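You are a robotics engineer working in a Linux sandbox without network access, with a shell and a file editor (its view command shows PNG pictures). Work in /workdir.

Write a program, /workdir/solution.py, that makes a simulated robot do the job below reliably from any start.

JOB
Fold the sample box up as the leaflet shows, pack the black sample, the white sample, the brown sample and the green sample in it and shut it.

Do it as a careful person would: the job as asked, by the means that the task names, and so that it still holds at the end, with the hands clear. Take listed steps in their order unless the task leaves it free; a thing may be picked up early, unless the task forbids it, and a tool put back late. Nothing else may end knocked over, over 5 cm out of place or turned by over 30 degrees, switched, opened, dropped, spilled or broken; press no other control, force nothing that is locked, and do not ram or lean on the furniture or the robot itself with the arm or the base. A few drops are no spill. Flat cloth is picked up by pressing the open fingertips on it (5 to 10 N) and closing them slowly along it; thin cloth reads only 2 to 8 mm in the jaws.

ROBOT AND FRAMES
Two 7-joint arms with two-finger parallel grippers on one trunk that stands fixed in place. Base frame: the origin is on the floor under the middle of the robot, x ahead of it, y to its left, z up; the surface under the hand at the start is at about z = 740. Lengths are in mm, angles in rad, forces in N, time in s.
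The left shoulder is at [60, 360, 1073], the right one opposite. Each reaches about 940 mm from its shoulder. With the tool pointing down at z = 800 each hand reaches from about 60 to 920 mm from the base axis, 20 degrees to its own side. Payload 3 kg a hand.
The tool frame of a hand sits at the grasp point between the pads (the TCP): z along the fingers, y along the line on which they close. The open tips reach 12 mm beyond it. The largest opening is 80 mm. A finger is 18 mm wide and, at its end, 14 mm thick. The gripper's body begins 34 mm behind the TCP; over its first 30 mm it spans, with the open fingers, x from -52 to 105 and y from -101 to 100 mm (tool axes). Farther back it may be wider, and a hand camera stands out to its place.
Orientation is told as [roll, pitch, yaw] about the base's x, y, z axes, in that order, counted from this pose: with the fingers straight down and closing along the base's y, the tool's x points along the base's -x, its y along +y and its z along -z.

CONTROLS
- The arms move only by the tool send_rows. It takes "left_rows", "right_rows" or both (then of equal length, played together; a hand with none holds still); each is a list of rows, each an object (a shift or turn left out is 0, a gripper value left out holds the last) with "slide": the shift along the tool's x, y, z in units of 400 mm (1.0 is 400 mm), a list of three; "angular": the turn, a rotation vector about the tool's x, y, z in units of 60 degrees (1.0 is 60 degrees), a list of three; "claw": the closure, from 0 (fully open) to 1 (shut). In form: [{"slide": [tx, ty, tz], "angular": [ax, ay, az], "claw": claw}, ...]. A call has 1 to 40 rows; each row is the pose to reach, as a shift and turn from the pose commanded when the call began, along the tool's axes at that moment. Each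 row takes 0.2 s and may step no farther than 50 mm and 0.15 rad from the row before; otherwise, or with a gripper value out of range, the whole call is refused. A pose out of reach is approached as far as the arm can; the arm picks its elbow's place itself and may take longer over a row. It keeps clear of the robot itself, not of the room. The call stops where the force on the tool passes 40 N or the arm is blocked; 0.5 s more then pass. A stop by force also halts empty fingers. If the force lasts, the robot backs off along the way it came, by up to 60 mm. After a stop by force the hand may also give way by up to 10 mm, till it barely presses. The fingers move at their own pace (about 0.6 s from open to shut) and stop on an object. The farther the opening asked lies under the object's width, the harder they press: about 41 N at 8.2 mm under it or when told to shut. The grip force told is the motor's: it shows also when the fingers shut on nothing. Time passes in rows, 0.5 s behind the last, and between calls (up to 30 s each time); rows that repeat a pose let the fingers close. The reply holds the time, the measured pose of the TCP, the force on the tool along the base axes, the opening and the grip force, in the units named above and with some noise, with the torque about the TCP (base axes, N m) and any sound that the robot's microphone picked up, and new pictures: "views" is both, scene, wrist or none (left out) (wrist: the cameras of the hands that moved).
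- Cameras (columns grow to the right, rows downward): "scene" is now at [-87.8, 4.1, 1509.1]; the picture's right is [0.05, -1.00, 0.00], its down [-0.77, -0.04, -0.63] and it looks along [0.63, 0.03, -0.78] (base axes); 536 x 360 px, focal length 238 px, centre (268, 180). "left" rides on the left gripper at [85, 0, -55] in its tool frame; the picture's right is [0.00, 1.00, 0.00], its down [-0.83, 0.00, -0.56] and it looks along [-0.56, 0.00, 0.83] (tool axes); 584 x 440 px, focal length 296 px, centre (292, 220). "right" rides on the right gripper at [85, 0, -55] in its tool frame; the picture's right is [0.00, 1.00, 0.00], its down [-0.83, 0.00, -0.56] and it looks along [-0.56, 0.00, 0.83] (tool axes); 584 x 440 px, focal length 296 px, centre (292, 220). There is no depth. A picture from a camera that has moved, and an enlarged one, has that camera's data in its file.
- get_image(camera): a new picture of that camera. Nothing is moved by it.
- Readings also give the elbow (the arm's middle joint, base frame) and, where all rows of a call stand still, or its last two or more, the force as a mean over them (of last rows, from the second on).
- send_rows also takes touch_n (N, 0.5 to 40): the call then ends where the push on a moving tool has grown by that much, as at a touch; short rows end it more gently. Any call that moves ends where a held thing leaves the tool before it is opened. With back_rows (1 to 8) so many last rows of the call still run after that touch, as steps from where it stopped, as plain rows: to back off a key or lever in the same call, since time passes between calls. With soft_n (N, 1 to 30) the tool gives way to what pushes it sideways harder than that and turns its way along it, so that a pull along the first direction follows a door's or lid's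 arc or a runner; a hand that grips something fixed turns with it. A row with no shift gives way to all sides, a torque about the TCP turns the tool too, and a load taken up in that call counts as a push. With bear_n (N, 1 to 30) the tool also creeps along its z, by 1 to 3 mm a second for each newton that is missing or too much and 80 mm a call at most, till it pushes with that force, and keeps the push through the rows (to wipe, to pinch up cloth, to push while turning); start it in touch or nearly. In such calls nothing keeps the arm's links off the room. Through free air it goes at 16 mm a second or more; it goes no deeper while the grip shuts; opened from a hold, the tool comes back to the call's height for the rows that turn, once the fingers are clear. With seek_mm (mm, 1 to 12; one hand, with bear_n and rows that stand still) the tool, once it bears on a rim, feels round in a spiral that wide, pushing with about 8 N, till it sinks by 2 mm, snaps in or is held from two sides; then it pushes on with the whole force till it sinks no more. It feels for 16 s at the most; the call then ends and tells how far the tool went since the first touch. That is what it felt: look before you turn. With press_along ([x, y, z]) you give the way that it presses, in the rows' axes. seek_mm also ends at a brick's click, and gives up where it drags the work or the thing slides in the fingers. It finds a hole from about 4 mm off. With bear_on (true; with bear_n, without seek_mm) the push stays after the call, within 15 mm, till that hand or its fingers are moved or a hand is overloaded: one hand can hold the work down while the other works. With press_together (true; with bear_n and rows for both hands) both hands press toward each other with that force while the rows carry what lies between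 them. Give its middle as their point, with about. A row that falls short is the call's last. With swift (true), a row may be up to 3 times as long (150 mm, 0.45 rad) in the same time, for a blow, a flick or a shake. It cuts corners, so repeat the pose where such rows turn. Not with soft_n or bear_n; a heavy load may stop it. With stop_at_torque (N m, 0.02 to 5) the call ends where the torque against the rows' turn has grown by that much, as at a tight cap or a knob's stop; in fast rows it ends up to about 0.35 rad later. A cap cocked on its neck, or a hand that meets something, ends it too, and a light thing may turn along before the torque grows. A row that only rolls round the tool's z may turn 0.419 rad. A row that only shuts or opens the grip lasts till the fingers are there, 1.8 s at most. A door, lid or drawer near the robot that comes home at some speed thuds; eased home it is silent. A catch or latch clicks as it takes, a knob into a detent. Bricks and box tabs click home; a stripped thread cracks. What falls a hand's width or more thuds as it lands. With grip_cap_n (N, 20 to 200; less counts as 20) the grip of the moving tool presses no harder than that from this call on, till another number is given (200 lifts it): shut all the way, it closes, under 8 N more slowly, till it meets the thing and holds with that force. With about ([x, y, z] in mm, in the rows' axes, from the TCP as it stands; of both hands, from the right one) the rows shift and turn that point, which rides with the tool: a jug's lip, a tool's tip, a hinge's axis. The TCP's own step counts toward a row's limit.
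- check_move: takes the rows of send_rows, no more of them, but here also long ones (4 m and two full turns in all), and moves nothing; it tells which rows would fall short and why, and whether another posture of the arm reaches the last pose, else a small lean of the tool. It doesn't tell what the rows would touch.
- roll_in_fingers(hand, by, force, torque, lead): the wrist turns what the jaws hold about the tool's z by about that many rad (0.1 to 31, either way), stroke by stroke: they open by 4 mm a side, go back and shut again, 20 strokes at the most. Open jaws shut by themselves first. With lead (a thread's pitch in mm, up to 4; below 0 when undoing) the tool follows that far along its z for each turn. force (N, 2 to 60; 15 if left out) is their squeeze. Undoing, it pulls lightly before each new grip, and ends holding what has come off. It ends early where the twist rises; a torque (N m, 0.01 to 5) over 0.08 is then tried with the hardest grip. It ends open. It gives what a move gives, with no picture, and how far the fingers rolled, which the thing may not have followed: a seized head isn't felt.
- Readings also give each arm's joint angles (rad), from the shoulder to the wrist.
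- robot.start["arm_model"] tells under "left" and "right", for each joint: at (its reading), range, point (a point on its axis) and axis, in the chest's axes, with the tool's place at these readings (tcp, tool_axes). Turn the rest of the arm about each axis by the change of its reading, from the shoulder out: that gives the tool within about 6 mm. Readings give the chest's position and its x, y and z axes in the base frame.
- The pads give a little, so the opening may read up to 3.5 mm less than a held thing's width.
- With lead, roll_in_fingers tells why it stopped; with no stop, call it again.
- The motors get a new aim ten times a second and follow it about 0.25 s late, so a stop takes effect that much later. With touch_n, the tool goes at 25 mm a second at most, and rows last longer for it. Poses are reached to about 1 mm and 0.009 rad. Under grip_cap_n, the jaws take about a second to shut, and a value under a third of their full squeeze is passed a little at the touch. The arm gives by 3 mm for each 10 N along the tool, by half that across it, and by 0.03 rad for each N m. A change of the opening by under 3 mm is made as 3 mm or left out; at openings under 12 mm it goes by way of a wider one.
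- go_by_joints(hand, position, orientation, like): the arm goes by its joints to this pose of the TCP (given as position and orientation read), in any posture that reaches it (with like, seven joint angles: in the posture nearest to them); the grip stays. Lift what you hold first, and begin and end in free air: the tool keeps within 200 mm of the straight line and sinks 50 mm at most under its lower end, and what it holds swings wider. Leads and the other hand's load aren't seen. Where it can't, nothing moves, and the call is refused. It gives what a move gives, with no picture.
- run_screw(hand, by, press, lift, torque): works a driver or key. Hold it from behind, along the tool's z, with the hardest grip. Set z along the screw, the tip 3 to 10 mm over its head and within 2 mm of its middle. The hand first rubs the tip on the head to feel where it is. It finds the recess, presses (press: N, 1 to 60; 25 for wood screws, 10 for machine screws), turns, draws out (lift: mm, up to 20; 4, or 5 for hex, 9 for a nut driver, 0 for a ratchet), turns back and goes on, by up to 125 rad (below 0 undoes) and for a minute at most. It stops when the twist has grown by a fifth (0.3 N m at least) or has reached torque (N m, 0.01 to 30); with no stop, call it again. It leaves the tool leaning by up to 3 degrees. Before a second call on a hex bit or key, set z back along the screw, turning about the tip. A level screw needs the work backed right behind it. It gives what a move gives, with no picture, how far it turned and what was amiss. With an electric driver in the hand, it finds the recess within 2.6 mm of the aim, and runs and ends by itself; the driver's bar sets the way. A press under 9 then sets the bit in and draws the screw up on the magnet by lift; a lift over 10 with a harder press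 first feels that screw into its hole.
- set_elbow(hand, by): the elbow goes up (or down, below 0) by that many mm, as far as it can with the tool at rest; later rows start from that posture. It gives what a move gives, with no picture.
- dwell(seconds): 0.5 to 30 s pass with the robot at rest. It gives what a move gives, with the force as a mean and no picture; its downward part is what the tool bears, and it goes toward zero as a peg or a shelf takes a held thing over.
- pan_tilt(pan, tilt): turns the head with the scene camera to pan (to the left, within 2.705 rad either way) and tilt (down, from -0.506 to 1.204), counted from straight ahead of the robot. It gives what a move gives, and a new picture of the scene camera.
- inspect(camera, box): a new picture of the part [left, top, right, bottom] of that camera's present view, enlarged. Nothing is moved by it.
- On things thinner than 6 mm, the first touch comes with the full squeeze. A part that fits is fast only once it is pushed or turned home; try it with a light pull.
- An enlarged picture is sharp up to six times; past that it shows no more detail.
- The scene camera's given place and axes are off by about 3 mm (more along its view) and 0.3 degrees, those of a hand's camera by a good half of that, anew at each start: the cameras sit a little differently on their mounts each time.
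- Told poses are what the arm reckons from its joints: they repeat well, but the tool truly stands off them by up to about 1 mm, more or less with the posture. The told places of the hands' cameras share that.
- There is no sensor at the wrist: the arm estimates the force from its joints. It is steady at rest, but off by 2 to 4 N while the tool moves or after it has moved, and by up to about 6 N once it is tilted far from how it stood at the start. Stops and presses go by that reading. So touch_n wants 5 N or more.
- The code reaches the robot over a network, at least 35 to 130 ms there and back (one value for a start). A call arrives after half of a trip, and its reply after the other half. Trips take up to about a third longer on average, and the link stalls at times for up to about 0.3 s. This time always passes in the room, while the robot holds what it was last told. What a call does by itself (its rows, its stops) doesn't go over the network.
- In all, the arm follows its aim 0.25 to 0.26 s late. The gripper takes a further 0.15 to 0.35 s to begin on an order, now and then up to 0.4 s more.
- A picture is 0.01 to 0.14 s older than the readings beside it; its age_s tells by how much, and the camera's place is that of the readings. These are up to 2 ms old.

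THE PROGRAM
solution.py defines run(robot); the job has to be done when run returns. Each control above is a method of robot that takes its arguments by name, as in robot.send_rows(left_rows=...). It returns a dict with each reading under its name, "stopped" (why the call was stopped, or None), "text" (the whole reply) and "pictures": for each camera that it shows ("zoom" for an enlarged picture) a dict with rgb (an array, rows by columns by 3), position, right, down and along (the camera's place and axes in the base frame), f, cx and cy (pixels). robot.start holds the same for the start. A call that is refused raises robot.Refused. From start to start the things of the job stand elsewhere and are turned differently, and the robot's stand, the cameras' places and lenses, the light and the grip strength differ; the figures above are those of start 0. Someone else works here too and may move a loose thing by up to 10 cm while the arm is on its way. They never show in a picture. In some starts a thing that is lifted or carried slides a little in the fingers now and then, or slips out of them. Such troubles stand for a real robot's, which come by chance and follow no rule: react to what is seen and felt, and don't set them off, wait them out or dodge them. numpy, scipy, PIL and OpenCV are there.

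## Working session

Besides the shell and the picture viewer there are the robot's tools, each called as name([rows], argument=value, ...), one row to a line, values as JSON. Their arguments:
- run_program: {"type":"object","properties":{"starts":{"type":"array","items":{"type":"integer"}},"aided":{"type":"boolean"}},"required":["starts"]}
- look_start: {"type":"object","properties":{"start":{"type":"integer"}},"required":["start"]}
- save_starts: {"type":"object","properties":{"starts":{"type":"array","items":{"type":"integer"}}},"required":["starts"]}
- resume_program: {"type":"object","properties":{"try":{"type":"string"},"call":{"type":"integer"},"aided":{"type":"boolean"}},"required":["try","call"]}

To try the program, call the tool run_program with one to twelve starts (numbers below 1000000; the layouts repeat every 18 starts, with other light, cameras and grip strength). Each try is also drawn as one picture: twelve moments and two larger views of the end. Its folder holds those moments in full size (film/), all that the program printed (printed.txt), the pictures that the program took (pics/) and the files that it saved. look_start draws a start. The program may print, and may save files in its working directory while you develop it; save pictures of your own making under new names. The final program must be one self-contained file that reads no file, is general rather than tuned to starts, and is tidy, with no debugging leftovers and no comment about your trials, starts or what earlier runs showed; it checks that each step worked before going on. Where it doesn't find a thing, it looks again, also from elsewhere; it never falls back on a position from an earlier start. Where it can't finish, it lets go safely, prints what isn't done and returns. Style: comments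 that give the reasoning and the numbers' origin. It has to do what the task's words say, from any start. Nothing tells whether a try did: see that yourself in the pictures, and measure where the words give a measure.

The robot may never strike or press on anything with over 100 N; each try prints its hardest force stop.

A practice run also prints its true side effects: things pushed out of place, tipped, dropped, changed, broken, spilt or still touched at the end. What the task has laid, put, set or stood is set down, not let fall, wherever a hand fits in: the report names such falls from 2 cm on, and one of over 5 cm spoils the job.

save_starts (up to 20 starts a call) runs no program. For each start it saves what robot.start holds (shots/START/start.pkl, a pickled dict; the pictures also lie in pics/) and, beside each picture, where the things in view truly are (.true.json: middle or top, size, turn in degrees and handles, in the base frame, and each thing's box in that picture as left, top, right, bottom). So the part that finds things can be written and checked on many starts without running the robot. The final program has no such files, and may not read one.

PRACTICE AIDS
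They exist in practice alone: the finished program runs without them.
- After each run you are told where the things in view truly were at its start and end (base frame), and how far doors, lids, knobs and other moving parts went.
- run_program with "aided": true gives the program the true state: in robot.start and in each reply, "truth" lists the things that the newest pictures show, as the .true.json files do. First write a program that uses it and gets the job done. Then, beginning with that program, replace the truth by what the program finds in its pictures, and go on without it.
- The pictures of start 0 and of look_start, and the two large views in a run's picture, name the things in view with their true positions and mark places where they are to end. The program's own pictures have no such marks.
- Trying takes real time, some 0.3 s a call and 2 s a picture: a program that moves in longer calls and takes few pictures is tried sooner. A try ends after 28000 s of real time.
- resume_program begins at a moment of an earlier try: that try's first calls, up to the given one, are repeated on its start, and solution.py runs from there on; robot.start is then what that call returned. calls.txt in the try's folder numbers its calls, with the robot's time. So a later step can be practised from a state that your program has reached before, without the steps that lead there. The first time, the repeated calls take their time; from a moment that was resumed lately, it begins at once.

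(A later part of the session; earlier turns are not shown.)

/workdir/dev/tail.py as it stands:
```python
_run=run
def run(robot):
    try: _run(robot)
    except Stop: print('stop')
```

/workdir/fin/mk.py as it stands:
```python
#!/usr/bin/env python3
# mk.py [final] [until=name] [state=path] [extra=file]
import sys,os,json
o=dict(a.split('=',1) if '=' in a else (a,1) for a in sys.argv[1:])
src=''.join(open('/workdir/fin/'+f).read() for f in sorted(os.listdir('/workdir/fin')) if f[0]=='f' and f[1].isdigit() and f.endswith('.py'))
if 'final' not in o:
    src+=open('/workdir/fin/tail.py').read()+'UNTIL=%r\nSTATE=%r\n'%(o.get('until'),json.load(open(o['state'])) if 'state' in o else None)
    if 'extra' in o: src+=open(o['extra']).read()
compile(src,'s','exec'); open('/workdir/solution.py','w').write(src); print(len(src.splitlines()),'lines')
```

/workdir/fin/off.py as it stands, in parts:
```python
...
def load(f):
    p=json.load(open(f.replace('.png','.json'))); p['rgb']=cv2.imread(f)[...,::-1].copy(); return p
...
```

```bash
cd /workdir/fin; cat > t8.py <<'E'
import json,glob,sys,re,collections
D=[]
for f in glob.glob('/workdir/runs/%s_start*/map.json'%sys.argv[1]): D+=json.load(open(f))
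M={tuple(d[:4]):d for d in D}
def ch(d):
    if d is None: return ' '
    if d[4]==2: return '.'
    c='a' if 'other arm' in d[5] else 'b' if 'body' in d[5] else 's' if 'stretch' in d[5] else 'j'
    return c if d[4]==1 else c.upper()
K=list(dict.fromkeys(d[0] for d in sorted(D)))
Y=sorted({d[2] for d in D},reverse=True); X=sorted({d[1] for d in D},reverse=True); W=sorted({d[3] for d in D})
print('y:',Y,'yaw within:',W)
for k in K:
    for x in X: print('%-3s %d'%(k,x),'|'.join(''.join(ch(M.get((k,x,y,w))) for w in W) for y in Y))
    print('    ',collections.Counter(re.sub(r'short by.*','',l.split('(')[1])[:50]+l[0] for d in D if d[0]==k and d[4]<2 for l in d[5].splitlines() if '(' in l).most_common(4))
E
python3 t8.py 063; grep -h 'CALIB\|REFUSED\|END' ../runs/063*/log.txt | cut -c1-100
```

```text
y: [280, 200, 120, 40, -40] yaw within: [-118, -104, -90, -76, -62]
eL  570 ..   |...A.|....A|.....|a.A..
eL  510 .... |....A|..A..|.aA..|...A.
eL  450 ..   |..   |..   |..aA.|.....
eL  390 .    |     |     |.   A|.A...
     [('row 9: the arm would meet the other arm; l', 6), ('row 8: the arm would meet the other arm; l', 6), ('row 7: the arm would meet the other arm; l', 1)]
eR  570 a    |..   |...  |....a|.....
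eR  510 ..   |.... |.....|.....|...a.
eR  450 ...  |.....|....a|.....|.....
eR  390 .... |.....|...aA|...A.|.   .
     [('row 9: the arm would meet the other arm; r', 5), ('row 7: the arm would meet the other arm; r', 1), ('row 4: the arm would meet the other arm; l', 1)]
fL  570      |     |     |     |     
fL  510      |     |     |    .|    .
fL  450 AA   |AAa  |  a..|   a.|   ..
fL  390 AA.  |Aa.. |A....| ....|  ...
     [('row 5: the arm would meet the other arm; r', 5), ('row 6: the arm would meet the other arm; l', 4), ('row 5: the arm would meet the other arm; l', 3), ('row 7: the arm would meet the other arm; l', 2)]
fR  570      |     |     |     |     
fR  510      |     |     |.    |.    
fR  450      |.    |.    |..   |A.   
fR  390 .    |.    |..   |A..  |.A.. 
     [('row 5: the arm would meet the other arm; l', 2), ('row 6: the arm would meet the other arm; l', 1)]
lid 570      |     |     |     |     
lid 510 ..   |..   |...  | ..  |  .. 
lid 450 ..   |...  |.... | ... | ....
lid 390 ..   |...  | ..  |  .  |  .. 
     []
rL  570      |...A |A..AA|a.AAA|.aAAA
rL  510      |   AA|aA.AA|..aaA|.a.AA
rL  450      |    A|  AAA|.a..A|....A
rL  390      |     |    A|    A|.   a
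     [('row 10: the arm would meet the other arm; l', 15), ('row 4: the arm would meet the other arm; l', 6), ('row 9: the arm would meet the other arm; l', 6), ('row 4: the arm would meet the other arm; r', 4)]
rR  570     .|AAA.a|AAaa.|AAa..|AAAa.
rR  510 AAA.a|AA...|AAa..|AA.a.|Aaa.a
rR  450 AAa..|AAa..|Aa.a.|A...a|Aa.AA
rR  390 A   .|A   .|A   .|A   .|a    
     [('row 10: the arm would meet the other arm; r', 29), ('row 4: the arm would meet the other arm; r', 13), ('row 4: the arm would meet the other arm; l', 6), ('row 5: the arm would meet the other arm; l', 6)]
sL  570 ..   |.....|....A|.....|..A..
sL  510 .... |....A|.....|.....|.....
sL  450 .....|.....|.....|...A.|.....
sL  390 ...J |...  |...J |....A|.....
     [('row 8: the arm would meet the other arm; l', 4), ('row 6: joint 4 at its end l', 2), ('row 4: the arm would meet the other arm; l', 1)]
sR  570 .... |.....|.....|.....|.....
sR  510 .....|.....|.....|.....|.....
sR  450 .....|.....|.....|.....|.....
sR  390 .....|.....|.....|.....|.....
     []
wL  570      |     |     |     |     
wL  510      |.    |..   |...  | ... 
wL  450 .    |..   |...  |...A |a....
wL  390 ..   |...  |...a |....A|.A...
     [('row 8: the arm would meet the other arm; l', 5)]
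wR  570      |     |     |     |     
wR  510 .    |..   |...  | ... |  ...
wR  450 ..   |...  |.... |.....| ....
wR  390 ...  |.... |.....|.....|.....
     []
 CALIB True (0.99) (476.1,21.3,-78.0) err (1.1,0.3,0.0)  {'scene': '(-0.77,-2.60,6.16,-0.01,-0.07,0.
END #218 t=45 real=94 []
 CALIB True (0.99) (400.1,-12.1,-84.5) err (-0.9,-0.1,-0.5)  {'scene': '(-0.99,-1.47,-0.17,-0.17,-0.
END #197 t=43 real=79 []
 CALIB True (0.99) (479.7,181.5,-101.4) err (0.7,-0.5,-0.4)  {'scene': '(0.57,0.52,-0.84,-0.13,-0.00
END #245 t=42 real=102 []
 CALIB True (0.99) (502.3,84.5,-95.7) err (-1.7,-0.5,0.3)  {'scene': '(-1.09,1.99,-3.26,-0.03,-0.23,
END #216 t=45 real=88 []
```

```bash
cd /workdir/fin; wc -l f*.py tail.py mk.py; cat f1_core.py
```

```text
  257 f1_core.py
  128 f2_model.py
  323 f3_vision.py
  120 f4_plan.py
  106 f5_poses.py
  740 f6_job.py
  107 tail.py
    9 mk.py
 1790 total
"""Fold the sample box, pack the four stone samples in it and shut it.

The box is a die-cut blank of 3 mm card that lies flat, inside up.  One hand pins it with shut
fingertips while the other bends a panel; card springs back, so each crease is bent well past
the angle at which it is to stay.  Every step starts from a fresh look, is checked by camera,
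touch or ear, and is tried again if it failed.  Where the leaflet or the sample board leaves a
hand no room, the blank is first slid to a better place by one of its side walls.

Lengths are in mm and angles in degrees.  The box's own frame has its origin on the table under
the middle of the floor, u to the right, v toward the lid and z up.
"""
import itertools
import math
import re
from collections import namedtuple

import cv2
import numpy as np
from scipy.ndimage import uniform_filter1d
from scipy.sparse import csr_matrix
from scipy.sparse.csgraph import dijkstra
from scipy.spatial import cKDTree
from scipy.spatial.transform import Rotation

TABLE = 740.0
LEFT, RIGHT = -1, 1
SIDES = (LEFT, RIGHT)
NAME = {LEFT: "left", RIGHT: "right"}


class Trouble(Exception):
    """A step did not go as it should."""


# --------------------------------------------------------------------------- geometry

def vec(*values):
    return np.array(values, float)


def sin(degrees):
    return np.sin(np.radians(degrees))


def cos(degrees):
    return np.cos(np.radians(degrees))


def ray(degrees):
    return vec(cos(degrees), sin(degrees))


def polar(point):
    return math.hypot(*point[:2]), math.degrees(math.atan2(point[1], point[0]))


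def wrap(degrees, middle=0.0, period=360.0):
    return (degrees - middle + period / 2) % period + middle - period / 2


def turned(axis, degrees):
    return Rotation.from_rotvec(np.radians(degrees) * np.asarray(axis, float)).as_matrix()


UP = vec(0, 0, 1)
FINGERS_DOWN = np.diag([-1.0, 1.0, -1.0])

# A hand's pose: TCP, tool axes as columns, and the opening of the jaws (None leaves it).
Pose = namedtuple("Pose", "point axes gap", defaults=(None,))


def tool_axes(camera_side, fingers=(0, 0, -1)):
    """Tool axes from the way the fingers point and the side on which the hand's camera is."""
    z = vec(*fingers) / np.linalg.norm(fingers)
    x = vec(*camera_side) - z * np.dot(camera_side, z)
    x /= np.linalg.norm(x)
    return np.column_stack([x, np.cross(z, x), z])


class Frame:
    """The place and turn of something that lies on the table, or `height` above it."""

    def __init__(self, x, y, yaw, height=0.0):
        self.place = vec(x, y, yaw)
        self.origin = vec(x, y, TABLE + height)
        self.yaw = float(yaw)
        self.axes = turned(UP, yaw)

    def to_base(self, points):
        return self.origin + np.asarray(points, float) @ self.axes.T

    def to_own(self, points):
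        return (np.asarray(points, float) - self.origin) @ self.axes

    def pose(self, own):
        return Pose(self.to_base(own.point), self.axes @ own.axes, own.gap)

    def distance(self, other, radius=150):
        """About how far a point at this radius moves between the two frames."""
        turn = np.radians(wrap(self.yaw - other.yaw))
        return np.linalg.norm(self.origin - other.origin) + radius * abs(turn)


def placed(points, places):
    """Own points of a thing (n, 3) in the base frame for each of its places (m, 3): (m, n, 3)."""
    x, y, yaw = (np.asarray(places, np.float32)[:, i, None] for i in range(3))
    u, v, z = np.asarray(points, np.float32).T[:3]
    c, s = cos(yaw), sin(yaw)
    return np.stack([x + c * u - s * v, y + s * u + c * v, 0 * x + z + TABLE], -1)


def grid(*ranges):
    return np.stack(np.meshgrid(*ranges, indexing="ij"), -1).reshape(-1, len(ranges))


def in_parts(score, places):
    """Score many places a few thousand at a time, to spare memory."""
    return np.concatenate([score(places[i:i + 3000]) for i in range(0, len(places), 3000)])


def span(half, step):
    return np.arange(-(half // step), half // step + 1) * step


# --------------------------------------------------------------------------- the arms

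def hand_yaw(side, axes):
    """The hand's yaw, counted within the wrist's range (about 70 +- 160 toward its own side)."""
    return wrap(np.degrees(math.atan2(-axes[1, 0], -axes[0, 0])), 70 * side)


def pointing_down(yaw):
    return turned(UP, yaw) @ FINGERS_DOWN


def in_step(ways):
    """Make the hands' ways equally long: the one that is done first waits."""
    longest = max(map(len, ways.values()))
    return {side: way + way[-1:] * (longest - len(way)) for side, way in ways.items()}


class Arms:
    """Turns lists of poses in the base frame into rows, and keeps the robot's last reply."""

    def __init__(self, robot):
        self.robot = robot
        self.reply = robot.start
        self.aim = {side: self.pose(side) for side in SIDES}
        self.pressing = set()
        self.clicks = 0

    def reading(self, side, what):
        return np.array(self.reply[f"{NAME[side]}_{what}"], float)

    def pose(self, side):
        turn = Rotation.from_euler("xyz", self.reading(side, "orientation"))
        return Pose(self.reading(side, "position"), turn.as_matrix() @ FINGERS_DOWN)

    def force(self, side):
        return self.reading(side, "ft_force")

    def opening(self, side):
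        return float(self.reading(side, "gripper_width"))

    def note(self, reply, reset=()):
        self.reply = reply
        for line in reply["text"].splitlines():
            if line.startswith("heard"):
                self.clicks += line.count("click")
        for side in reset:
            self.aim[side] = self.pose(side)

    def wait(self, seconds):
        self.note(self.robot.dwell(seconds=seconds))

    def cut_up(self, ways, step, turn):
        """Cut the hands' ways (of equal length) into poses that are one row apart."""
        poses = {side: [] for side in ways}
        now = {side: self.aim[side] for side in ways}
        for goals in zip(*ways.values()):
            goals = dict(zip(ways, goals))
            shifts = {side: goals[side].point - now[side].point for side in ways}
            turns = {side: Rotation.from_matrix(now[side].axes.T @ goals[side].axes).as_rotvec()
                     for side in ways}
            count = max(1, *(math.ceil(max(np.linalg.norm(shifts[side]) / step,
                                           np.linalg.norm(turns[side]) / turn) - 1e-6)
                             for side in ways))
            for side in ways:
                for share in np.arange(1, count + 1) / count:
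                    part = Rotation.from_rotvec(turns[side] * share).as_matrix()
                    poses[side].append(Pose(now[side].point + shifts[side] * share,
                                            now[side].axes @ part, goals[side].gap))
            now = goals
        return poses

    def row(self, side, pose):
        start = self.aim[side]
        turn = Rotation.from_matrix(start.axes.T @ pose.axes).as_rotvec(degrees=True)
        row = {"slide": ((pose.point - start.point) @ start.axes / 400).tolist(),
               "angular": (turn / 60).tolist()}
        if pose.gap is not None:
            row["claw"] = float(np.clip(1 - pose.gap / 80, 0, 1))
        return row

    def move(self, ways, step=45, turn=0.145, hold=0, holding=False, **options):
        """Follow the ways {hand: poses}, at most `step` mm and `turn` rad a row, and rest `hold`
        rows at the end.  Tells whether a touch (option touch_n) ended the move early."""
        poses = {side: way + way[-1:] * hold
                 for side, way in self.cut_up(ways, step, turn).items()}
        done, total, restarts = 0, len(next(iter(poses.values()))), 0
        while done < total:
            part = {side: way[done:done + 40] for side, way in poses.items()}
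            rows = {f"{NAME[side]}_rows": [self.row(side, pose) for pose in way]
                    for side, way in part.items()}
            reply = self.robot.send_rows(**rows, **options)
            why = reply["stopped"] or ""
            short = "out of reach" in reply["text"]
            self.aim.update({side: way[-1] for side, way in part.items()})
            self.note(reply, SIDES if why else ways if short or "bear_n" in options else ())
            if "left the tool" in why and not holding and restarts < 8:
                # Card that slides between open fingers counts as held and lost: just go on.
                restarts += 1
                done += int(re.search(r"row (\d+)", why).group(1)) - 1
            elif "as much as was asked" in why:
                return True
            elif why:
                raise Trouble(why)
            elif short and any(np.linalg.norm(self.aim[side].point - way[-1].point) > 4
                               for side, way in part.items()):
                raise Trouble("a hand cannot reach its place")
            else:
                done += 40
        return False

    def shortfall(self, ways):
        """What the robot foresees for these ways, if it is not that they can be followed."""
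        rows = {f"{NAME[side]}_rows": [self.row(side, pose) for pose in way]
                for side, way in ways.items()}
        text = self.robot.check_move(**rows)["text"]
        return text

    def bear(self, side, newtons):
        self.move({side: [self.aim[side]]}, hold=6, bear_n=newtons, bear_on=True)
        self.pressing.add(side)

    def ease_off(self):
        """Lift the hands that press.  The push may have crept, so the pose is read anew."""
        for side in self.pressing:
            point, axes, _ = self.aim[side]
            self.move({side: [Pose(point + 22 * UP, axes)]}, step=6)
            self.aim[side] = self.pose(side)
        self.pressing.clear()

    def by_joints(self, side, point, yaw, like):
        self.note(self.robot.go_by_joints(hand=NAME[side], position=list(map(float, point)),
                                          orientation=[0, 0, math.radians(yaw)],
                                          like=list(map(float, like))), [side])
```

```bash
cd /workdir/fin; cat f2_model.py
```

```text
# --------------------------------------------------------------------------- the things

# The blank as it lies flat, measured on rectified pictures.  Each panel turns about a hinge in
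# the middle of the card's thickness; `out` leads from the hinge into the panel.
CARD = 3.0
Panel = namedtuple("Panel", "parent hinge out outline")


def both_halves(half):
    return half + [(-u, v) for u, v in reversed(half)]


PANELS = {
    "floor": Panel(None, (0, 0), (0, 1), both_halves([(101.3, -81.5), (101.3, 81.5)])),
    "front wall": Panel("floor", (0, -81.5), (0, -1),
                        both_halves([(103.5, -81.5), (103.5, -124.5)])),
    "wall top": Panel("front wall", (0, -124.5), (0, -1),
                      both_halves([(99, -124.5), (99, -131.5)])),
    "inner wall": Panel("wall top", (0, -131.5), (0, -1), both_halves(
        [(99, -131.5), (96.5, -172.3), (75, -172.3), (73, -175.5), (40, -175.5), (38, -172.3)])),
    "back wall": Panel("floor", (0, 81.5), (0, 1), both_halves([(102, 81.5), (102, 124)])),
    "lid": Panel("back wall", (0, 124), (0, 1), both_halves([(97.3, 124), (97.3, 277.3)])),
    "flap": Panel("lid", (0, 277.3), (0, 1), both_halves([(91.5, 277.3), (81, 312.5)])),
}
PANELS.update({
    f"{NAME[s]} {name}": Panel(parent.format(NAME[s]), (s * hinge[0], hinge[1]),
                               (s * out[0], out[1]), [(s * u, v) for u, v in outline])
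    for s in SIDES for name, parent, hinge, out, outline in (
        ("side", "floor", (101.3, 0), (1, 0), [(101.3, -78), (143.5, -78), (143.5, 78), (101.3, 78)]),
        ("front ear", "{} side", (0, -78), (0, -1),
         [(105.5, -78), (143, -78), (143, -115), (133, -134), (105.5, -134)]),
        ("back ear", "{} side", (0, 78), (0, 1),
         [(105.5, 78), (143, 78), (143, 110), (133, 129), (105.5, 129)]),
        ("wing", "lid", (97.3, 0), (1, 0),
         [(97.3, 130), (111, 137), (119, 146), (132.5, 168.5), (132.5, 256), (97.3, 270)]))})

# The leaflet is an A3 page that leans back over a flat foot; the samples lie in a row on a board.
LEAFLET = vec(420, 193, 265)
LEAFLET_LEAN = 27.0
BOARD = vec(100, 310, 12)
SAMPLE = vec(70, 45, 20)
SAMPLE_PITCH = 78.0
COLOURS = ("black", "white", "brown", "green")


def children(name):
    return [child for child, panel in PANELS.items() if panel.parent == name]


def hinge_motions(angles):
    """For each panel the turn and shift that take it from the flat blank to its folded place."""
    motions = {None: (np.eye(3), np.zeros(3))}
    for name, panel in PANELS.items():
        axes, shift = motions[panel.parent]
        if angles.get(name):
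            pivot = vec(*panel.hinge, CARD / 2)
            turn = turned((panel.out[1], -panel.out[0], 0), angles[name])
            axes, shift = axes @ turn, shift + axes @ (pivot - turn @ pivot)
        motions[name] = axes, shift
    return motions


def panel_borders():
    """Each straight border of a panel: its name, two ends, outward normal, and if it is a cut."""
    outlines = {name: np.array(panel.outline, np.float32) for name, panel in PANELS.items()}
    for name, outline in outlines.items():
        sense = np.sign(cv2.contourArea(outline, oriented=True))
        for a, b in zip(outline.astype(float), np.roll(outline, -1, 0).astype(float)):
            out = sense * vec(b[1] - a[1], a[0] - b[0]) / np.linalg.norm(b - a)
            beside = tuple((a + b) / 2 + 0.5 * out)
            cut = all(cv2.pointPolygonTest(other, beside, False) < 0 for other in outlines.values())
            yield name, a, b, out, cut


BORDERS = list(panel_borders())


def border_marks():
    """Points 5 mm apart on the borders of both faces, the borders' directions, and the panels."""
    marks = [((*(a + (b - a) * (i + 0.5) / count), z), (-out[1], out[0], 0), name)
             for name, a, b, out, cut in BORDERS
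             for count in [int(np.linalg.norm(b - a) / 5)] for i in range(count)
             for z in ((0, CARD) if cut else (0,))]
    return tuple(np.array(column) for column in zip(*marks))


MARKS, MARK_WAYS, MARK_PANELS = border_marks()
MARKS_OF = {name: MARK_PANELS == name for name in PANELS}


def folded_marks(angles):
    """The marks and their directions in the box's frame, with the panels at these angles."""
    points, ways = np.empty_like(MARKS), np.empty_like(MARKS)
    motions = hinge_motions(angles)
    for name, own in MARKS_OF.items():
        axes, shift = motions[name]
        points[own], ways[own] = MARKS[own] @ axes.T + shift, MARK_WAYS[own] @ axes.T
    return points, ways


def hand_spheres(pose):
    """Spheres (x, y, z, radius) that cover a hand, from the robot's description and pictures."""
    jaw = (pose.gap or 0) / 2
    spheres = [(0, s * (jaw + 5), 3, 10) for s in SIDES] + [(0, s * (jaw + 13), -20, 15) for s in SIDES]
    spheres += [(0, y, z, 28) for y in (-74, -37, 0, 37, 74) for z in (-60, -92)]
    spheres += [(-35, 0, -53, 19), (55, 0, -80, 18), (86, 0, -58, 23), (0, -70, -128, 26),
                (0, 70, -128, 26), (0, 0, -140, 48), (0, 0, -200, 50)]
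    spheres = np.array(spheres, float)
    spheres[:, :3] = pose.point + spheres[:, :3] @ pose.axes.T
    return spheres


def shoulder(side):
    return vec(60, -360 * side, 1073)


def limb_spheres(arms):
    """Spheres that cover both arms and hands as they stand now, generously."""
    spheres = []
    for side in SIDES:
        pose = arms.pose(side)._replace(gap=arms.opening(side))
        joints = (shoulder(side), arms.reading(side, "elbow"), pose.point - 250 * pose.axes[:, 2])
        spheres += [(*(a + t * (b - a)), 105) for a, b in zip(joints, joints[1:])
                    for t in np.linspace(0, 1, 7)]
        spheres += list(hand_spheres(pose) + (0, 0, 0, 3))
    return np.array(spheres)
```

```bash
cd /workdir/fin; cat f3_vision.py
```

```text
# --------------------------------------------------------------------------- seeing

class View:
    """A picture and its camera.  `error` is how the camera truly sits on its mount (a shift and
    a rotation vector in its own axes); what the spheres in `limbs` may hide is left out."""

    def __init__(self, picture, camera, error, limbs):
        self.camera, self.error = camera, error
        self.position = vec(*picture["position"])
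        self.axes = np.column_stack([picture[key] for key in ("right", "down", "along")])
        self.focal, self.centre = picture["f"], vec(picture["cx"], picture["cy"])
        smooth = cv2.GaussianBlur(np.asarray(picture["rgb"], np.float32), (0, 0), 0.7)
        self.size = vec(smooth.shape[1], smooth.shape[0])
        self.blue = np.ascontiguousarray(smooth[..., 2])
        self.logs = np.log(smooth + 6)
        self.logs[self.hidden(limbs)] = np.nan
        # White card is far bluer than wood, in sun and in shade alike.
        self.paleness = self.logs[..., 2] - self.logs[..., 0]

    def hidden(self, limbs):
        width, height = self.size.astype(int)
        pixels = grid(np.arange(2, height, 4), np.arange(2, width, 4))[:, ::-1]
        sight = np.column_stack([(pixels - self.centre) / self.focal, np.ones(len(pixels))])
        sight /= np.linalg.norm(sight, axis=1, keepdims=True)
        centres = (limbs[:, :3] - self.position) @ self.axes
        tangents = (centres ** 2).sum(1) - limbs[:, 3] ** 2
        apart = tangents > 25 ** 2          # not the spheres about the camera itself
        hit = (sight @ centres[apart].T > np.sqrt(tangents[apart])).any(1)
        hit = hit.reshape(-1, len(range(2, width, 4))).astype(np.uint8)
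        mask = cv2.resize(hit, (width, height), interpolation=cv2.INTER_NEAREST) > 0
        mask[:3] = mask[-3:] = mask[:, :3] = mask[:, -3:] = True
        return mask

    def eye(self):
        return self.position + self.axes @ self.error[:3]

    def project(self, points):
        axes = self.axes @ Rotation.from_rotvec(self.error[3:], degrees=True).as_matrix()
        own = (points - self.eye().astype(points.dtype)) @ axes.astype(points.dtype)
        return self.centre + self.focal * own[..., :2] / np.maximum(own[..., 2:], 1)

    def pixel_size(self, points):
        return np.maximum((points - self.position) @ self.axes[:, 2], 1) / self.focal

    def read(self, image, points):
        """An image's values at these points of the room; NaN where they are not in sight."""
        column, row = np.moveaxis(np.clip(self.project(points), 0, self.size - 1), -1, 0).astype(int)
        return image[row, column]

    def shows(self, points):
        return np.isfinite(self.read(self.paleness, points))


def best_place(score, places):
    scores = in_parts(score, places)
    return places[np.argmax(scores)], float(scores.max())


def places_around(place, reach, step, swing, turn):
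    return place + grid(span(reach, step), span(reach, step), span(swing, turn))


def outline_score(view, image, points, outward, width):
    """Scores places from 0 to 1 by how much higher the image is inside an outline than outside.
    The pairs of points lie at mixed distances up to `width`, which gives the score a peak."""
    apart = outward * width * np.resize((1, 0.4, 0.7, 0.2), len(points))[:, None]

    def score(places):
        inside, outside = (view.read(image, placed(points + s * apart, places)) for s in (-1, 1))
        return np.nan_to_num(np.clip(inside - outside, -0.3, 0.3)).mean(1) / 0.3
    return score


def find_outline(view, points, outward, places):
    """The best of the coarse places for a white outline, sharpened on finer grids."""
    few = slice(None, None, max(1, len(points) // 60))
    place, _ = best_place(outline_score(view, view.paleness, points[few], outward[few], 24), places)
    for width, reach, step, swing, turn in ((14, 30, 6, 8, 2), (8, 8, 2, 2, 0.5)):
        place, score = best_place(outline_score(view, view.paleness, points, outward, width),
                                  places_around(place, reach, step, swing, turn))
    return Frame(*place), score


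def draw_box(view, box, angles):
    """Where the view should show white card (1), as against table or the brown cut edges (0),
    at twice the picture's size."""
    canvas = np.zeros(2 * view.size[::-1].astype(int), np.uint8)
    motions, eye, layers = hinge_motions(angles), box.to_own(view.eye()), []
    for name, panel in PANELS.items():
        axes, shift = motions[name]
        own_eye = (eye - shift) @ axes
        shapes = [([(*a, 0), (*b, 0), (*b, CARD), (*a, CARD)], not cut)
                  for owner, a, b, out, cut in BORDERS
                  if owner == name and (own_eye[:2] - a) @ out > 0]
        if not 0 < own_eye[2] < CARD:
            shapes.append(([(*corner, CARD * (own_eye[2] > 0)) for corner in panel.outline], True))
        middle = axes @ vec(*np.mean(panel.outline, 0), CARD / 2) + shift
        # Lying panels first, then standing ones from far to near, then those that lie on top.
        order = (int(middle[2] > 5) + int(middle[2] > 38), -np.linalg.norm(middle - eye))
        layers.append((order, [(np.array(shape) @ axes.T + shift, white) for shape, white in shapes]))
    for _, shapes in sorted(layers, key=lambda layer: layer[0]):
        for corners, white in shapes:
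            corners = box.to_base(corners)
            if view.pixel_size(corners).min() * view.focal > 15:
                pixels = np.clip(2 * view.project(corners) - 0.5, -2e4, 2e4)
                cv2.fillPoly(canvas, [np.round(16 * pixels).astype(np.int32)], int(white), shift=4)
    return canvas


def expected_edges(view, box, angles, width=1.0):
    """The marks at which the picture should turn from white card to something darker within
    `width` pixels: their numbers, pixels, and the way in the picture that leads off the white."""
    points, ways = folded_marks(angles)
    points, ways = box.to_base(points), ways @ box.axes.T
    pixels = view.project(points)
    along = view.project(points + ways) - pixels
    length = np.linalg.norm(along, axis=1, keepdims=True)
    normals = along[:, ::-1] * (1, -1) / np.maximum(length, 1e-6)
    canvas = draw_box(view, box, angles)

    def white(where):
        column, row = np.clip(2 * where, 0, 2 * view.size - 1).astype(int).T
        return canvas[row, column].astype(int)

    fall = white(pixels - width * normals) - white(pixels + width * normals)
    good = (fall != 0) & view.shows(points) & (length[:, 0] * view.pixel_size(points) > 0.3)
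    return np.flatnonzero(good), pixels[good], (normals * fall[:, None])[good], points[good]


def find_edges(view, pixels, normals, reach):
    """How far along each normal (up to `reach` pixels) the blue falls steeply, and by what share.
    Wood has about half the blue of card, a cut edge less; creases and soft shadows stay under
    a tenth."""
    steps = np.arange(-math.ceil(reach.max()) - 2, math.ceil(reach.max()) + 2.1, 0.5)
    where = (pixels[:, None] + normals[:, None] * steps[:, None] - 0.5).astype(np.float32)
    blue = cv2.remap(view.blue, where[..., 0], where[..., 1], cv2.INTER_LINEAR,
                     borderMode=cv2.BORDER_REPLICATE)
    fall, steps = blue[:, :-4] - blue[:, 4:], steps[2:-2]
    share = (fall / (blue[:, :-4] + 10))[:, 1:-1]
    before, at, after = fall[:, :-2], fall[:, 1:-1], fall[:, 2:]
    offset = steps[1:-1] + 0.25 * (after - before) / np.maximum(2 * at - before - after, 1e-3)
    peak = (at >= before) & (at > after) & (np.abs(offset) <= reach[:, None])
    share = np.where(peak, share, 0)
    best = np.argmax(np.minimum(share, 0.25) * (1 - 0.5 * np.abs(offset) / reach[:, None]), 1)
    rows = np.arange(len(best))
    return offset[rows, best], share[rows, best]


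def edge_votes(views, box, angles, panels=PANELS):
    """How many expected edge marks of these panels the pictures bear out, and of how many."""
    found = expected = 0
    for view in views:
        marks, pixels, normals, points = expected_edges(view, box, angles)
        own = np.isin(MARK_PANELS[marks], list(panels))
        if own.any():
            reach = np.maximum(2 / view.pixel_size(points[own]), 1.2)
            found += (find_edges(view, pixels[own], normals[own], reach)[1] > 0.12).sum()
            expected += own.sum()
    return found, expected


def fit_box(views, box, angles, loose=(), cameras=(), reaches=(10, 6, 4, 2.5, 2.5)):
    """Pull the model's edges onto those in the pictures (Gauss-Newton).  The box's place and the
    angles of the `loose` panels may change, and the mounting errors of `cameras` do in place.
    Returns the place, the angles, and the share of the expected edges that was found."""
    errors = [next(view.error for view in views if view.camera == name) for name in cameras]
    start = np.concatenate([box.place, [angles[name] for name in loose], *errors])
    # What may be believed beforehand: the cameras' figures are those of the robot's data sheet.
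    spread = np.concatenate([[50, 50, 20], [8] * len(loose)] + [
        [3, 3, 5, 0.3, 0.3, 0.3] if name == "scene" else [2, 2, 3, 0.2, 0.2, 0.2] for name in cameras])
    belief = np.concatenate([start[:3 + len(loose)], np.zeros(6 * len(cameras))])

    def unpack(values):
        for error, part in zip(errors, values[3 + len(loose):].reshape(-1, 6)):
            error[:] = part
        return Frame(*values[:3]), {**angles, **dict(zip(loose, values[3:]))}

    def misses(values, matches):
        frame, folds = unpack(values)
        points = frame.to_base(folded_marks(folds)[0])
        return np.concatenate([((view.project(points[marks]) - goals) * normals).sum(1) * size
                               for view, marks, goals, normals, size in matches])

    values = start.copy()
    for reach in reaches:
        matches = []
        for view in views:
            marks, pixels, normals, points = expected_edges(view, *unpack(values))
            if len(marks):
                size = view.pixel_size(points)
                offset, share = find_edges(view, pixels, normals, np.maximum(reach / size, 1.5))
                seen = share > 0.12
                matches.append((view, marks[seen], (pixels + normals * offset[:, None])[seen],
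                                normals[seen], size[seen]))
        if sum(len(match[1]) for match in matches) < 20:
            break
        miss = misses(values, matches)
        slopes = np.column_stack([(misses(values + nudge, matches) - miss) / 0.01
                                  for nudge in 0.01 * np.eye(len(values))])
        change = np.zeros(len(values))
        for _ in range(4):
            # Neighbouring marks err alike, so each counts as if it were good to 2 mm only.
            weights = 1 / (1 + ((miss + slopes @ change) / (reach / 3)) ** 2) / 2 ** 2
            change = np.linalg.solve(slopes.T * weights @ slopes + np.diag(spread ** -2.0),
                                     (belief - values) / spread ** 2 - slopes.T * weights @ miss)
        values += change
    box, angles = unpack(values)
    found, expected = edge_votes(views, box, angles)
    return box, angles, found / max(expected, 40)


def scan_angle(views, box, angles, name, candidates):
    """The angle at which a panel, with those that hang on it, best explains the pictures."""
    family = [name, *children(name)]
    votes = [edge_votes(views, box, {**angles, name: angle}, family) for angle in candidates]
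    scores = np.array([found - 0.5 * expected for found, expected in votes])
    return float(candidates[np.argmax(np.convolve(scores, (1, 2, 1), "same"))])


def search_box(view, guess, angles, places):
    """Search these places for the outline that the box would show against the table at `guess`."""
    marks, pixels, normals, points = expected_edges(view, guess, angles,
                                                    12 / view.pixel_size(guess.origin))
    outward = np.cross(folded_marks(angles)[1][marks] @ guess.axes.T, UP)
    outward *= np.sign(((view.project(points + outward) - pixels) * normals).sum(1))[:, None]
    keep = (np.isin(marks, expected_edges(view, guess, angles)[0])
            & (np.linalg.norm(outward, axis=1) > 0.7))
    return find_outline(view, guess.to_own(points[keep]), outward[keep] @ guess.axes, places)[0]


def find_leaflet(view, places):
    """The leaflet by the borders of its page and the ends of its foot."""
    width, depth, height = LEAFLET
    across, front = vec(width / 2, 0, 0), vec(0, -depth / 2, 0)
    up = vec(0, sin(LEAFLET_LEAN), cos(LEAFLET_LEAN))
    page, foot = up * height / up[2], vec(0, depth, 0)
    border = [(front + t * across, -up) for t in np.linspace(-0.99, 0.99, 60)]
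    border += [(front + page + t * across, up) for t in np.linspace(-0.99, 0.99, 30)]
    border += [(front + t * way + s * across, vec(s, 0, 0))
               for way in (page, foot) for s in SIDES for t in np.linspace(0.02, 0.98, 25)]
    return find_outline(view, *(np.array(column) for column in zip(*border)), places)


def find_table_edge(view, inside):
    """The table's front edge as a frame whose x leads inward.  Coming from `inside`, it is the
    first line at which the brightness falls by a fifth: the top's front face is in shade."""
    depths, along = np.arange(inside, 100, -4.0), span(350, 10)
    falls = {}
    for yaw in span(8, 1):
        light = view.read(view.logs[..., 0], Frame(0, 100, yaw).to_base(grid(depths, along, [0])))
        light = light.reshape(len(depths), -1)
        falls[yaw] = np.median(np.nan_to_num(light[:-3] - light[3:]), 1)
    edges = [(fall[i:i + 3].max(), depths[i + 3], yaw) for yaw, fall in falls.items()
             for i in np.flatnonzero(fall > 0.22)[:1]]
    if not edges:
        raise Trouble("the table's edge is not to be seen")
    _, depth, yaw = max(edge for edge in edges if edge[1] > max(other[1] for other in edges) - 20)
    return Frame(*Frame(0, 100, yaw).to_base((depth, 0, 0))[:2], yaw)


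def colour_maps(view, wood):
    """How much each pixel looks like each sample, from 0 to 1.  Colours count relative to the
    table's wood, which takes out the light's and the camera's cast; each ramp lies between the
    sample's own value and that of the board, the wood or the card."""
    red, green, blue = np.moveaxis(view.logs - wood, -1, 0)

    def ramp(value, none, full):
        return np.clip((value - none) / (full - none), 0, 1)

    greenish = ramp(green - red, 0.2, 0.36)
    neutral = ramp(blue - green, 0.08, 0.2) * (1 - greenish)
    return {"black": neutral * ramp(green, -0.15, -0.55), "white": neutral * ramp(green, -0.7, -0.3),
            "brown": ramp(red - blue, 0.06, 0.22) * ramp(green, 0, -0.3), "green": greenish}


def top_points(height):
    return grid(span(27, 13.5), span(14, 14), [height + SAMPLE[2]])


def find_board(view, maps, colours, places):
    """The board by the row of samples that lies on it."""
    slots = {colour: top_points(BOARD[2])[::2] + (0, (COLOURS.index(colour) - 1.5) * SAMPLE_PITCH, 0)
             for colour in colours}

    def score(candidates):
        return sum(np.nan_to_num(view.read(maps[colour], placed(points, candidates))).mean(1)
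                   for colour, points in slots.items()) / len(slots)

    place, _ = best_place(score, places)
    place, best = best_place(score, places_around(place, 16, 4, 8, 2))
    return Frame(*place), best


def find_sample(view, likeness, height, places):
    """A sample that lies flat at this height: first as a patch of its colour, then by its outline.
    Returns its frame and a score from 0 to 1."""
    around = grid(span(56, 14), span(44, 22), [height + SAMPLE[2] / 2])
    around = around[(np.abs(around[:, :2]) > SAMPLE[:2] / 2 + 18).any(1)]

    def patch(candidates):
        inside, outside = (np.nan_to_num(view.read(likeness, placed(points, candidates))).mean(1)
                           for points in (top_points(height), around))
        return inside - outside

    def outline(place, with_faces):
        for width, reach, step, swing, turn in ((14, 20, 4, 45, 9), (8, 6, 2, 8, 2), (4, 2, 0.5, 3, 1)):
            eye, border = Frame(*place).to_own(view.eye()), []
            for out in (vec(1, 0, 0), vec(-1, 0, 0), vec(0, 1, 0), vec(0, -1, 0)):
                z = height + SAMPLE[2] * (not with_faces or eye @ out < 30)
                border += [((out / 2 + t * np.cross(UP, out)) * SAMPLE + z * UP, out)
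                           for t in np.linspace(-0.45, 0.45, 24)]
            points, outward = (np.array(column) for column in zip(*border))
            place, score = best_place(outline_score(view, 0.3 * likeness, points, outward, width),
                                      places_around(place, reach, step, swing, turn))
        return Frame(*place, height), score

    # The shaded faces toward the camera may or may not pass for the colour, and the patch alone
    # does not tell length from width.
    place, _ = best_place(patch, places)
    return max((outline(place + (0, 0, turn), with_faces)
                for turn in (0, 90) for with_faces in (False, True)), key=lambda found: found[1])
```

```bash
cd /workdir/fin; cat f4_plan.py f5_poses.py
```

```text
# --------------------------------------------------------------------------- room to work

# One way to do a step of the job.  `hands` holds the poses that each hand passes, in the box's
# frame; `rests` are points that need the table under them; `swing` is how far the box may be
# turned from pointing its lid away from the robot before the arms get in each other's way;
# `packed` are the samples that are out of the way by then.
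Step = namedtuple("Step", "name work hands rests swing packed", defaults=((), 30, ()))
FLOOR_CORNERS = [(u, v, 0) for u, v in PANELS["floor"].outline]
# With its lid lying open, the empty box balances about 50 behind the middle of its floor.
FOOTING = [(u, v, 0) for u in (-70, 70) for v in (-25, 110)]
ENOUGH, AMPLE = 10.0, 25.0      # room that covers the errors of sight; room beyond which none cares
SLIP = 5.0                      # how far the box creeps while a crease is bent


def outside_by(over):
    """Distance from a body, given how far points lie outside each of its three pairs of faces."""
    return np.linalg.norm(np.maximum(over, 0), axis=-1) + np.minimum(over.max(-1), 0)


class Surroundings:
    """What stands about the box, and how much room that leaves at other places of the box.
    All methods take an array of places (x, y, yaw) and give the least margin, in mm, of each."""

    def __init__(self):
        self.edge = self.leaflet = self.board = None
        self.samples = {}

    def gap(self, spheres, places, packed=()):
        centres = placed(spheres, places)
        u, v, z = np.moveaxis(self.leaflet.to_own(centres), -1, 0)
        before_page = (-LEAFLET[1] / 2 - v) * cos(LEAFLET_LEAN) + z * sin(LEAFLET_LEAN)
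        gaps = outside_by(np.stack([np.abs(u) - LEAFLET[0] / 2, z - LEAFLET[2],
                                    np.maximum(before_page, v - LEAFLET[1] / 2)], -1))
        least = (gaps - spheres[:, 3]).min(1)
        low = spheres[:, 2] - spheres[:, 3] < BOARD[2] + SAMPLE[2] + AMPLE
        samples = [(one, SAMPLE) for colour, one in self.samples.items() if colour not in packed]
        for frame, size in [(self.board, BOARD)] + samples:
            if low.any():
                own = frame.to_own(centres[:, low])
                own[..., :2] = np.abs(own[..., :2])
                over = own - size * (0.5, 0.5, 1)
                over[..., 2] *= np.where(over[..., 2] > 0, 2, 1)    # heights are known better
                least = np.minimum(least, (outside_by(over) - spheres[low, 3]).min(1))
        return least

    def on_table(self, points, places):
        return self.edge.to_own(placed(points, places))[..., 0].min(1)

    def room_for_blank(self, angles, places):
        marks = folded_marks(angles)[0][MARKS[:, 2] > 0][::4]
        gap = self.gap(np.column_stack([marks, np.zeros(len(marks))]), places)
        # Panels may hang over the table's edge, but not as far as the robot's stand.
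        return np.min([gap, self.on_table(FOOTING, places),
                       placed(marks, places)[..., 0].min(1) - 170], 0)

    def room_for(self, step, places):
        least = 2 * (step.swing - np.abs(wrap(places[:, 2] + 90))) + ENOUGH
        if step.rests:
            least = np.minimum(least, self.on_table(step.rests, places))
        for side, poses in step.hands.items():
            # By the arm's model the wrist, 210 behind the TCP, stays 280 to 795 from the shoulder;
            # it also keeps ahead of the trunk, and turns 160 either way from its middle.
            wrists = placed([pose.point - 210 * pose.axes[:, 2] for pose in poses], places)
            reach = np.linalg.norm(wrists - shoulder(side), axis=-1)
            yaw = wrap(hand_yaw(side, poses[0].axes) + places[:, 2], 70 * side)
            spheres = np.vstack([hand_spheres(pose) for pose in poses])
            least = np.min([least, 780 - reach.max(1), reach.min(1) - 295, wrists[..., 0].min(1) - 185,
                            160 - np.abs(yaw - 70 * side), self.gap(spheres, places, step.packed)], 0)
        return least

    def room_for_any(self, choices, places):
        return np.max([self.room_for(step, places) for step in choices], 0)

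    def worth(self, steps, places):
        """100 for each step in a row that has room at a place, plus the least room among them."""
        room = np.minimum(self.room_for_any(steps[0], places), AMPLE)
        served = np.zeros(len(places))
        still = np.flatnonzero(room >= ENOUGH + SLIP)
        for choices in steps[1:]:
            if len(still):
                further = np.minimum(room[still], self.room_for_any(choices, places[still]))
                still, further = still[further >= ENOUGH + SLIP], further[further >= ENOUGH + SLIP]
                room[still] = further
                served[still] += 1
        return 100 * served + room

    def plan_slide(self, box, angles, steps, pinches):
        """The pinch, and the places through which it slides the box, that best serve the coming
        steps: Dijkstra's search on a grid of places.  None if no better place can be reached."""
        start = vec(*box.place[:2], wrap(box.yaw, -90))
        limits = ((330, 700), (-200, 400), (-126, -54))
        ranges = [here + step * np.arange(min((low - here) // step, 0), max((high - here) // step, 0) + 1)
                  for here, step, (low, high) in zip(start, (10, 10, 6), limits)]
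        places = grid(*ranges)
        first = np.argmin(np.linalg.norm(places - start, axis=1))
        blank = in_parts(lambda part: self.room_for_blank(angles, part), places)
        free = np.flatnonzero(blank >= min(blank[first], SLIP))
        places, blank, first = places[free], blank[free], np.searchsorted(free, first)
        worth = in_parts(lambda part: self.worth(steps, part), places) + np.minimum(blank - ENOUGH, 0)
        # Six degrees of turn count like 10 mm; neighbours are at most a cell's diagonal apart.
        cells = places / (10, 10, 6)
        a, b = cKDTree(cells).query_pairs(1.8, output_type="ndarray").T
        best, plan = worth[first] + 1, None
        for pinch in pinches:
            room = np.minimum(blank, in_parts(lambda part: self.room_for(pinch, part), places))
            toll = 1 + (np.maximum(AMPLE - room, 0) / 10) ** 2
            usable = np.minimum(room[a], room[b]) >= min(room[first], SLIP)
            lengths = np.linalg.norm(cells[a] - cells[b], axis=1) * (toll[a] + toll[b]) / 2
            graph = csr_matrix((lengths[usable], (a[usable], b[usable])), (len(places),) * 2)
            far, before = dijkstra(graph, directed=False, indices=first, return_predecessors=True)
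            gain = worth - 0.15 * far - 2 * np.maximum(far - 60, 0)
            if gain.max() > best:
                way = [np.argmax(gain)]
                while way[-1] != first:
                    way.append(before[way[-1]])
                way = np.pad(places[way[::-1]], ((1, 1), (0, 0)), "edge")
                best, plan = gain.max() + 5, (pinch, uniform_filter1d(way, 3, axis=0, mode="nearest"))
        return plan


# --------------------------------------------------------------------------- poses on the box

# A fingertip is 14 thick and 18 wide and ends 12 beyond the TCP.
TIP, FINGER, HALF_WIDTH = 12.0, 14.0, 9.0
HOVER = 90.0        # a TCP at this height passes well over the walls (44) and the samples (32)


def raised(pose, height=HOVER):
    return pose._replace(point=vec(*pose.point[:2], max(pose.point[2], height)))


def pin_pose(u, v, camera_side):
    """Shut fingertips just above the card, to hold it down."""
    return Pose(vec(u, v, TIP + 8), tool_axes(camera_side), 0)


class Rim:
    """Poses of a hand that works at the free edge of a panel of this length.  They are given by
    the fingertip's lower corner on the hinge's side: how far out from the hinge, and how high."""

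    def __init__(self, hinge, out, length, camera_side, gap=0):
        self.hinge, self.out, self.length = vec(*hinge, 0), vec(*out, 0), length
        self.axes, self.gap = tool_axes(camera_side), gap

    def at(self, reach, height):
        return Pose(self.hinge + self.out * (reach + FINGER + self.gap / 2) + UP * (height + TIP),
                    self.axes, self.gap)

    def of(self, point):
        offset = point - self.hinge
        return offset @ self.out - FINGER - self.gap / 2, offset[2] - TIP

    def on_back(self, angle):
        """The corner on the panel's outer face, 9 from its edge, with the panel at this angle."""
        return self.at(*((self.length - 9) * ray(angle) + CARD / 2 * (ray(angle - 90) + (0, 1))))

    def extremes(self):
        return [self.at(self.length + 9, 1), self.at(self.length - 20, 1), self.on_back(150)]


def ear_pose(side, end, angle):
    """The finger behind an ear of a standing side (end 1: at the back), bent to this angle.  Past
    a quarter turn the finger's other corner takes over, nearer the hinge."""
    radius, corner = np.interp(angle, (70, 110), (42, 28)), np.interp(angle, (70, 110), (1, -1))
    u, v = vec(102.5, 78) + radius * ray(angle + 90) + CARD / 2 * ray(angle) + (HALF_WIDTH * corner, FINGER)
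    return Pose(vec(side * u, end * v, 38), tool_axes((side, 0, 0)), 0)


def wall_pose(rim, where, lean, offset, gap):
    """The open hand at the front wall, leaning toward the robot.  The point of the fingertips'
    plane that lies `offset` behind their middle is at `where` (out from the hinge, up)."""
    fingers, outward = -ray(90 - lean), ray(-lean)
    reach, height = vec(*where) - TIP * fingers + offset * outward
    return Pose(rim.hinge + reach * rim.out + height * UP,
                tool_axes(rim.axes[:, 0], fingers[0] * rim.out + fingers[1] * UP), gap)


def wall_end(wall, rest, along):
    """A point on the inner wall's outer face, with the front wall at the angle `wall` and the two
    creases of the wall's top bent by `rest` together; the first of them takes 5/6 of that."""
    return (vec(0, CARD / 2) + 43 * ray(wall) + 7 * ray(wall + rest * 5 / 6)
            + along * ray(wall + rest) + CARD / 2 * ray(wall + rest - 90))


def lid_point(wall, lid, along, inward):
    """(v, z) of a point of the lid, with the back wall and the lid at these angles."""
    return (vec(81.5, CARD / 2) + 42.5 * ray(wall)
            + along * ray(wall + lid) + inward * ray(wall + lid + 90))


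def wing_pose(side, wall, lid, u):
    """One corner of a fingertip on a wing, half way up it.  The hand leans outward more and more,
    so that at the end it keeps off the side wall's edge."""
    lean = np.interp(wall + lid, (0, 90), (8, 25))
    axes = turned(UP, 12 * side) @ tool_axes((side, 0, 0), (-side * sin(lean), 0, -cos(lean)))
    corner = vec(-HALF_WIDTH, -side * FINGER, TIP)
    return Pose(vec(side * u, *lid_point(wall, lid, 118, 19)) - axes @ corner, axes, 0)


def aside_pose(side):
    """Clear of the half shut lid; the right hand also makes room for the left."""
    return wing_pose(side, 87, 60, 125)._replace(point=vec(side * 180 + 40, 0, 170))


def lid_top_pose(lid):
    """The left fingertip on the nearly shut lid, close to the flap."""
    v, z = lid_point(90, lid, 135, -CARD / 2)
    return Pose(vec(-55, v + FINGER, z + TIP), tool_axes((-1, 0, 0)), 0)


def flap_push_pose(v, z):
    """The right fingertip in front of the flap, leaning back to keep the hand off the lid."""
    axes = tool_axes((1, 0, 0), (0, sin(25), -cos(25)))
    return Pose(vec(65, v, z) - TIP * axes[:, 2] - FINGER * vec(0, cos(25), sin(25)), axes, 0)


# Two rows of two; between them and the walls there is just room for a finger.
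SLOTS = dict(zip(COLOURS, ((-40, -19), (40, -19), (-40, 42), (40, 42))))
GRIP_HEIGHT = 14.5      # of the TCP over a sample's foot: the tips stay 2.5 above what it lies on


def slot_pose(colour, height, ahead=0):
    u, v = SLOTS[colour]
    return Pose(vec(u, v + ahead, height), tool_axes((1, 0, 0)))
```

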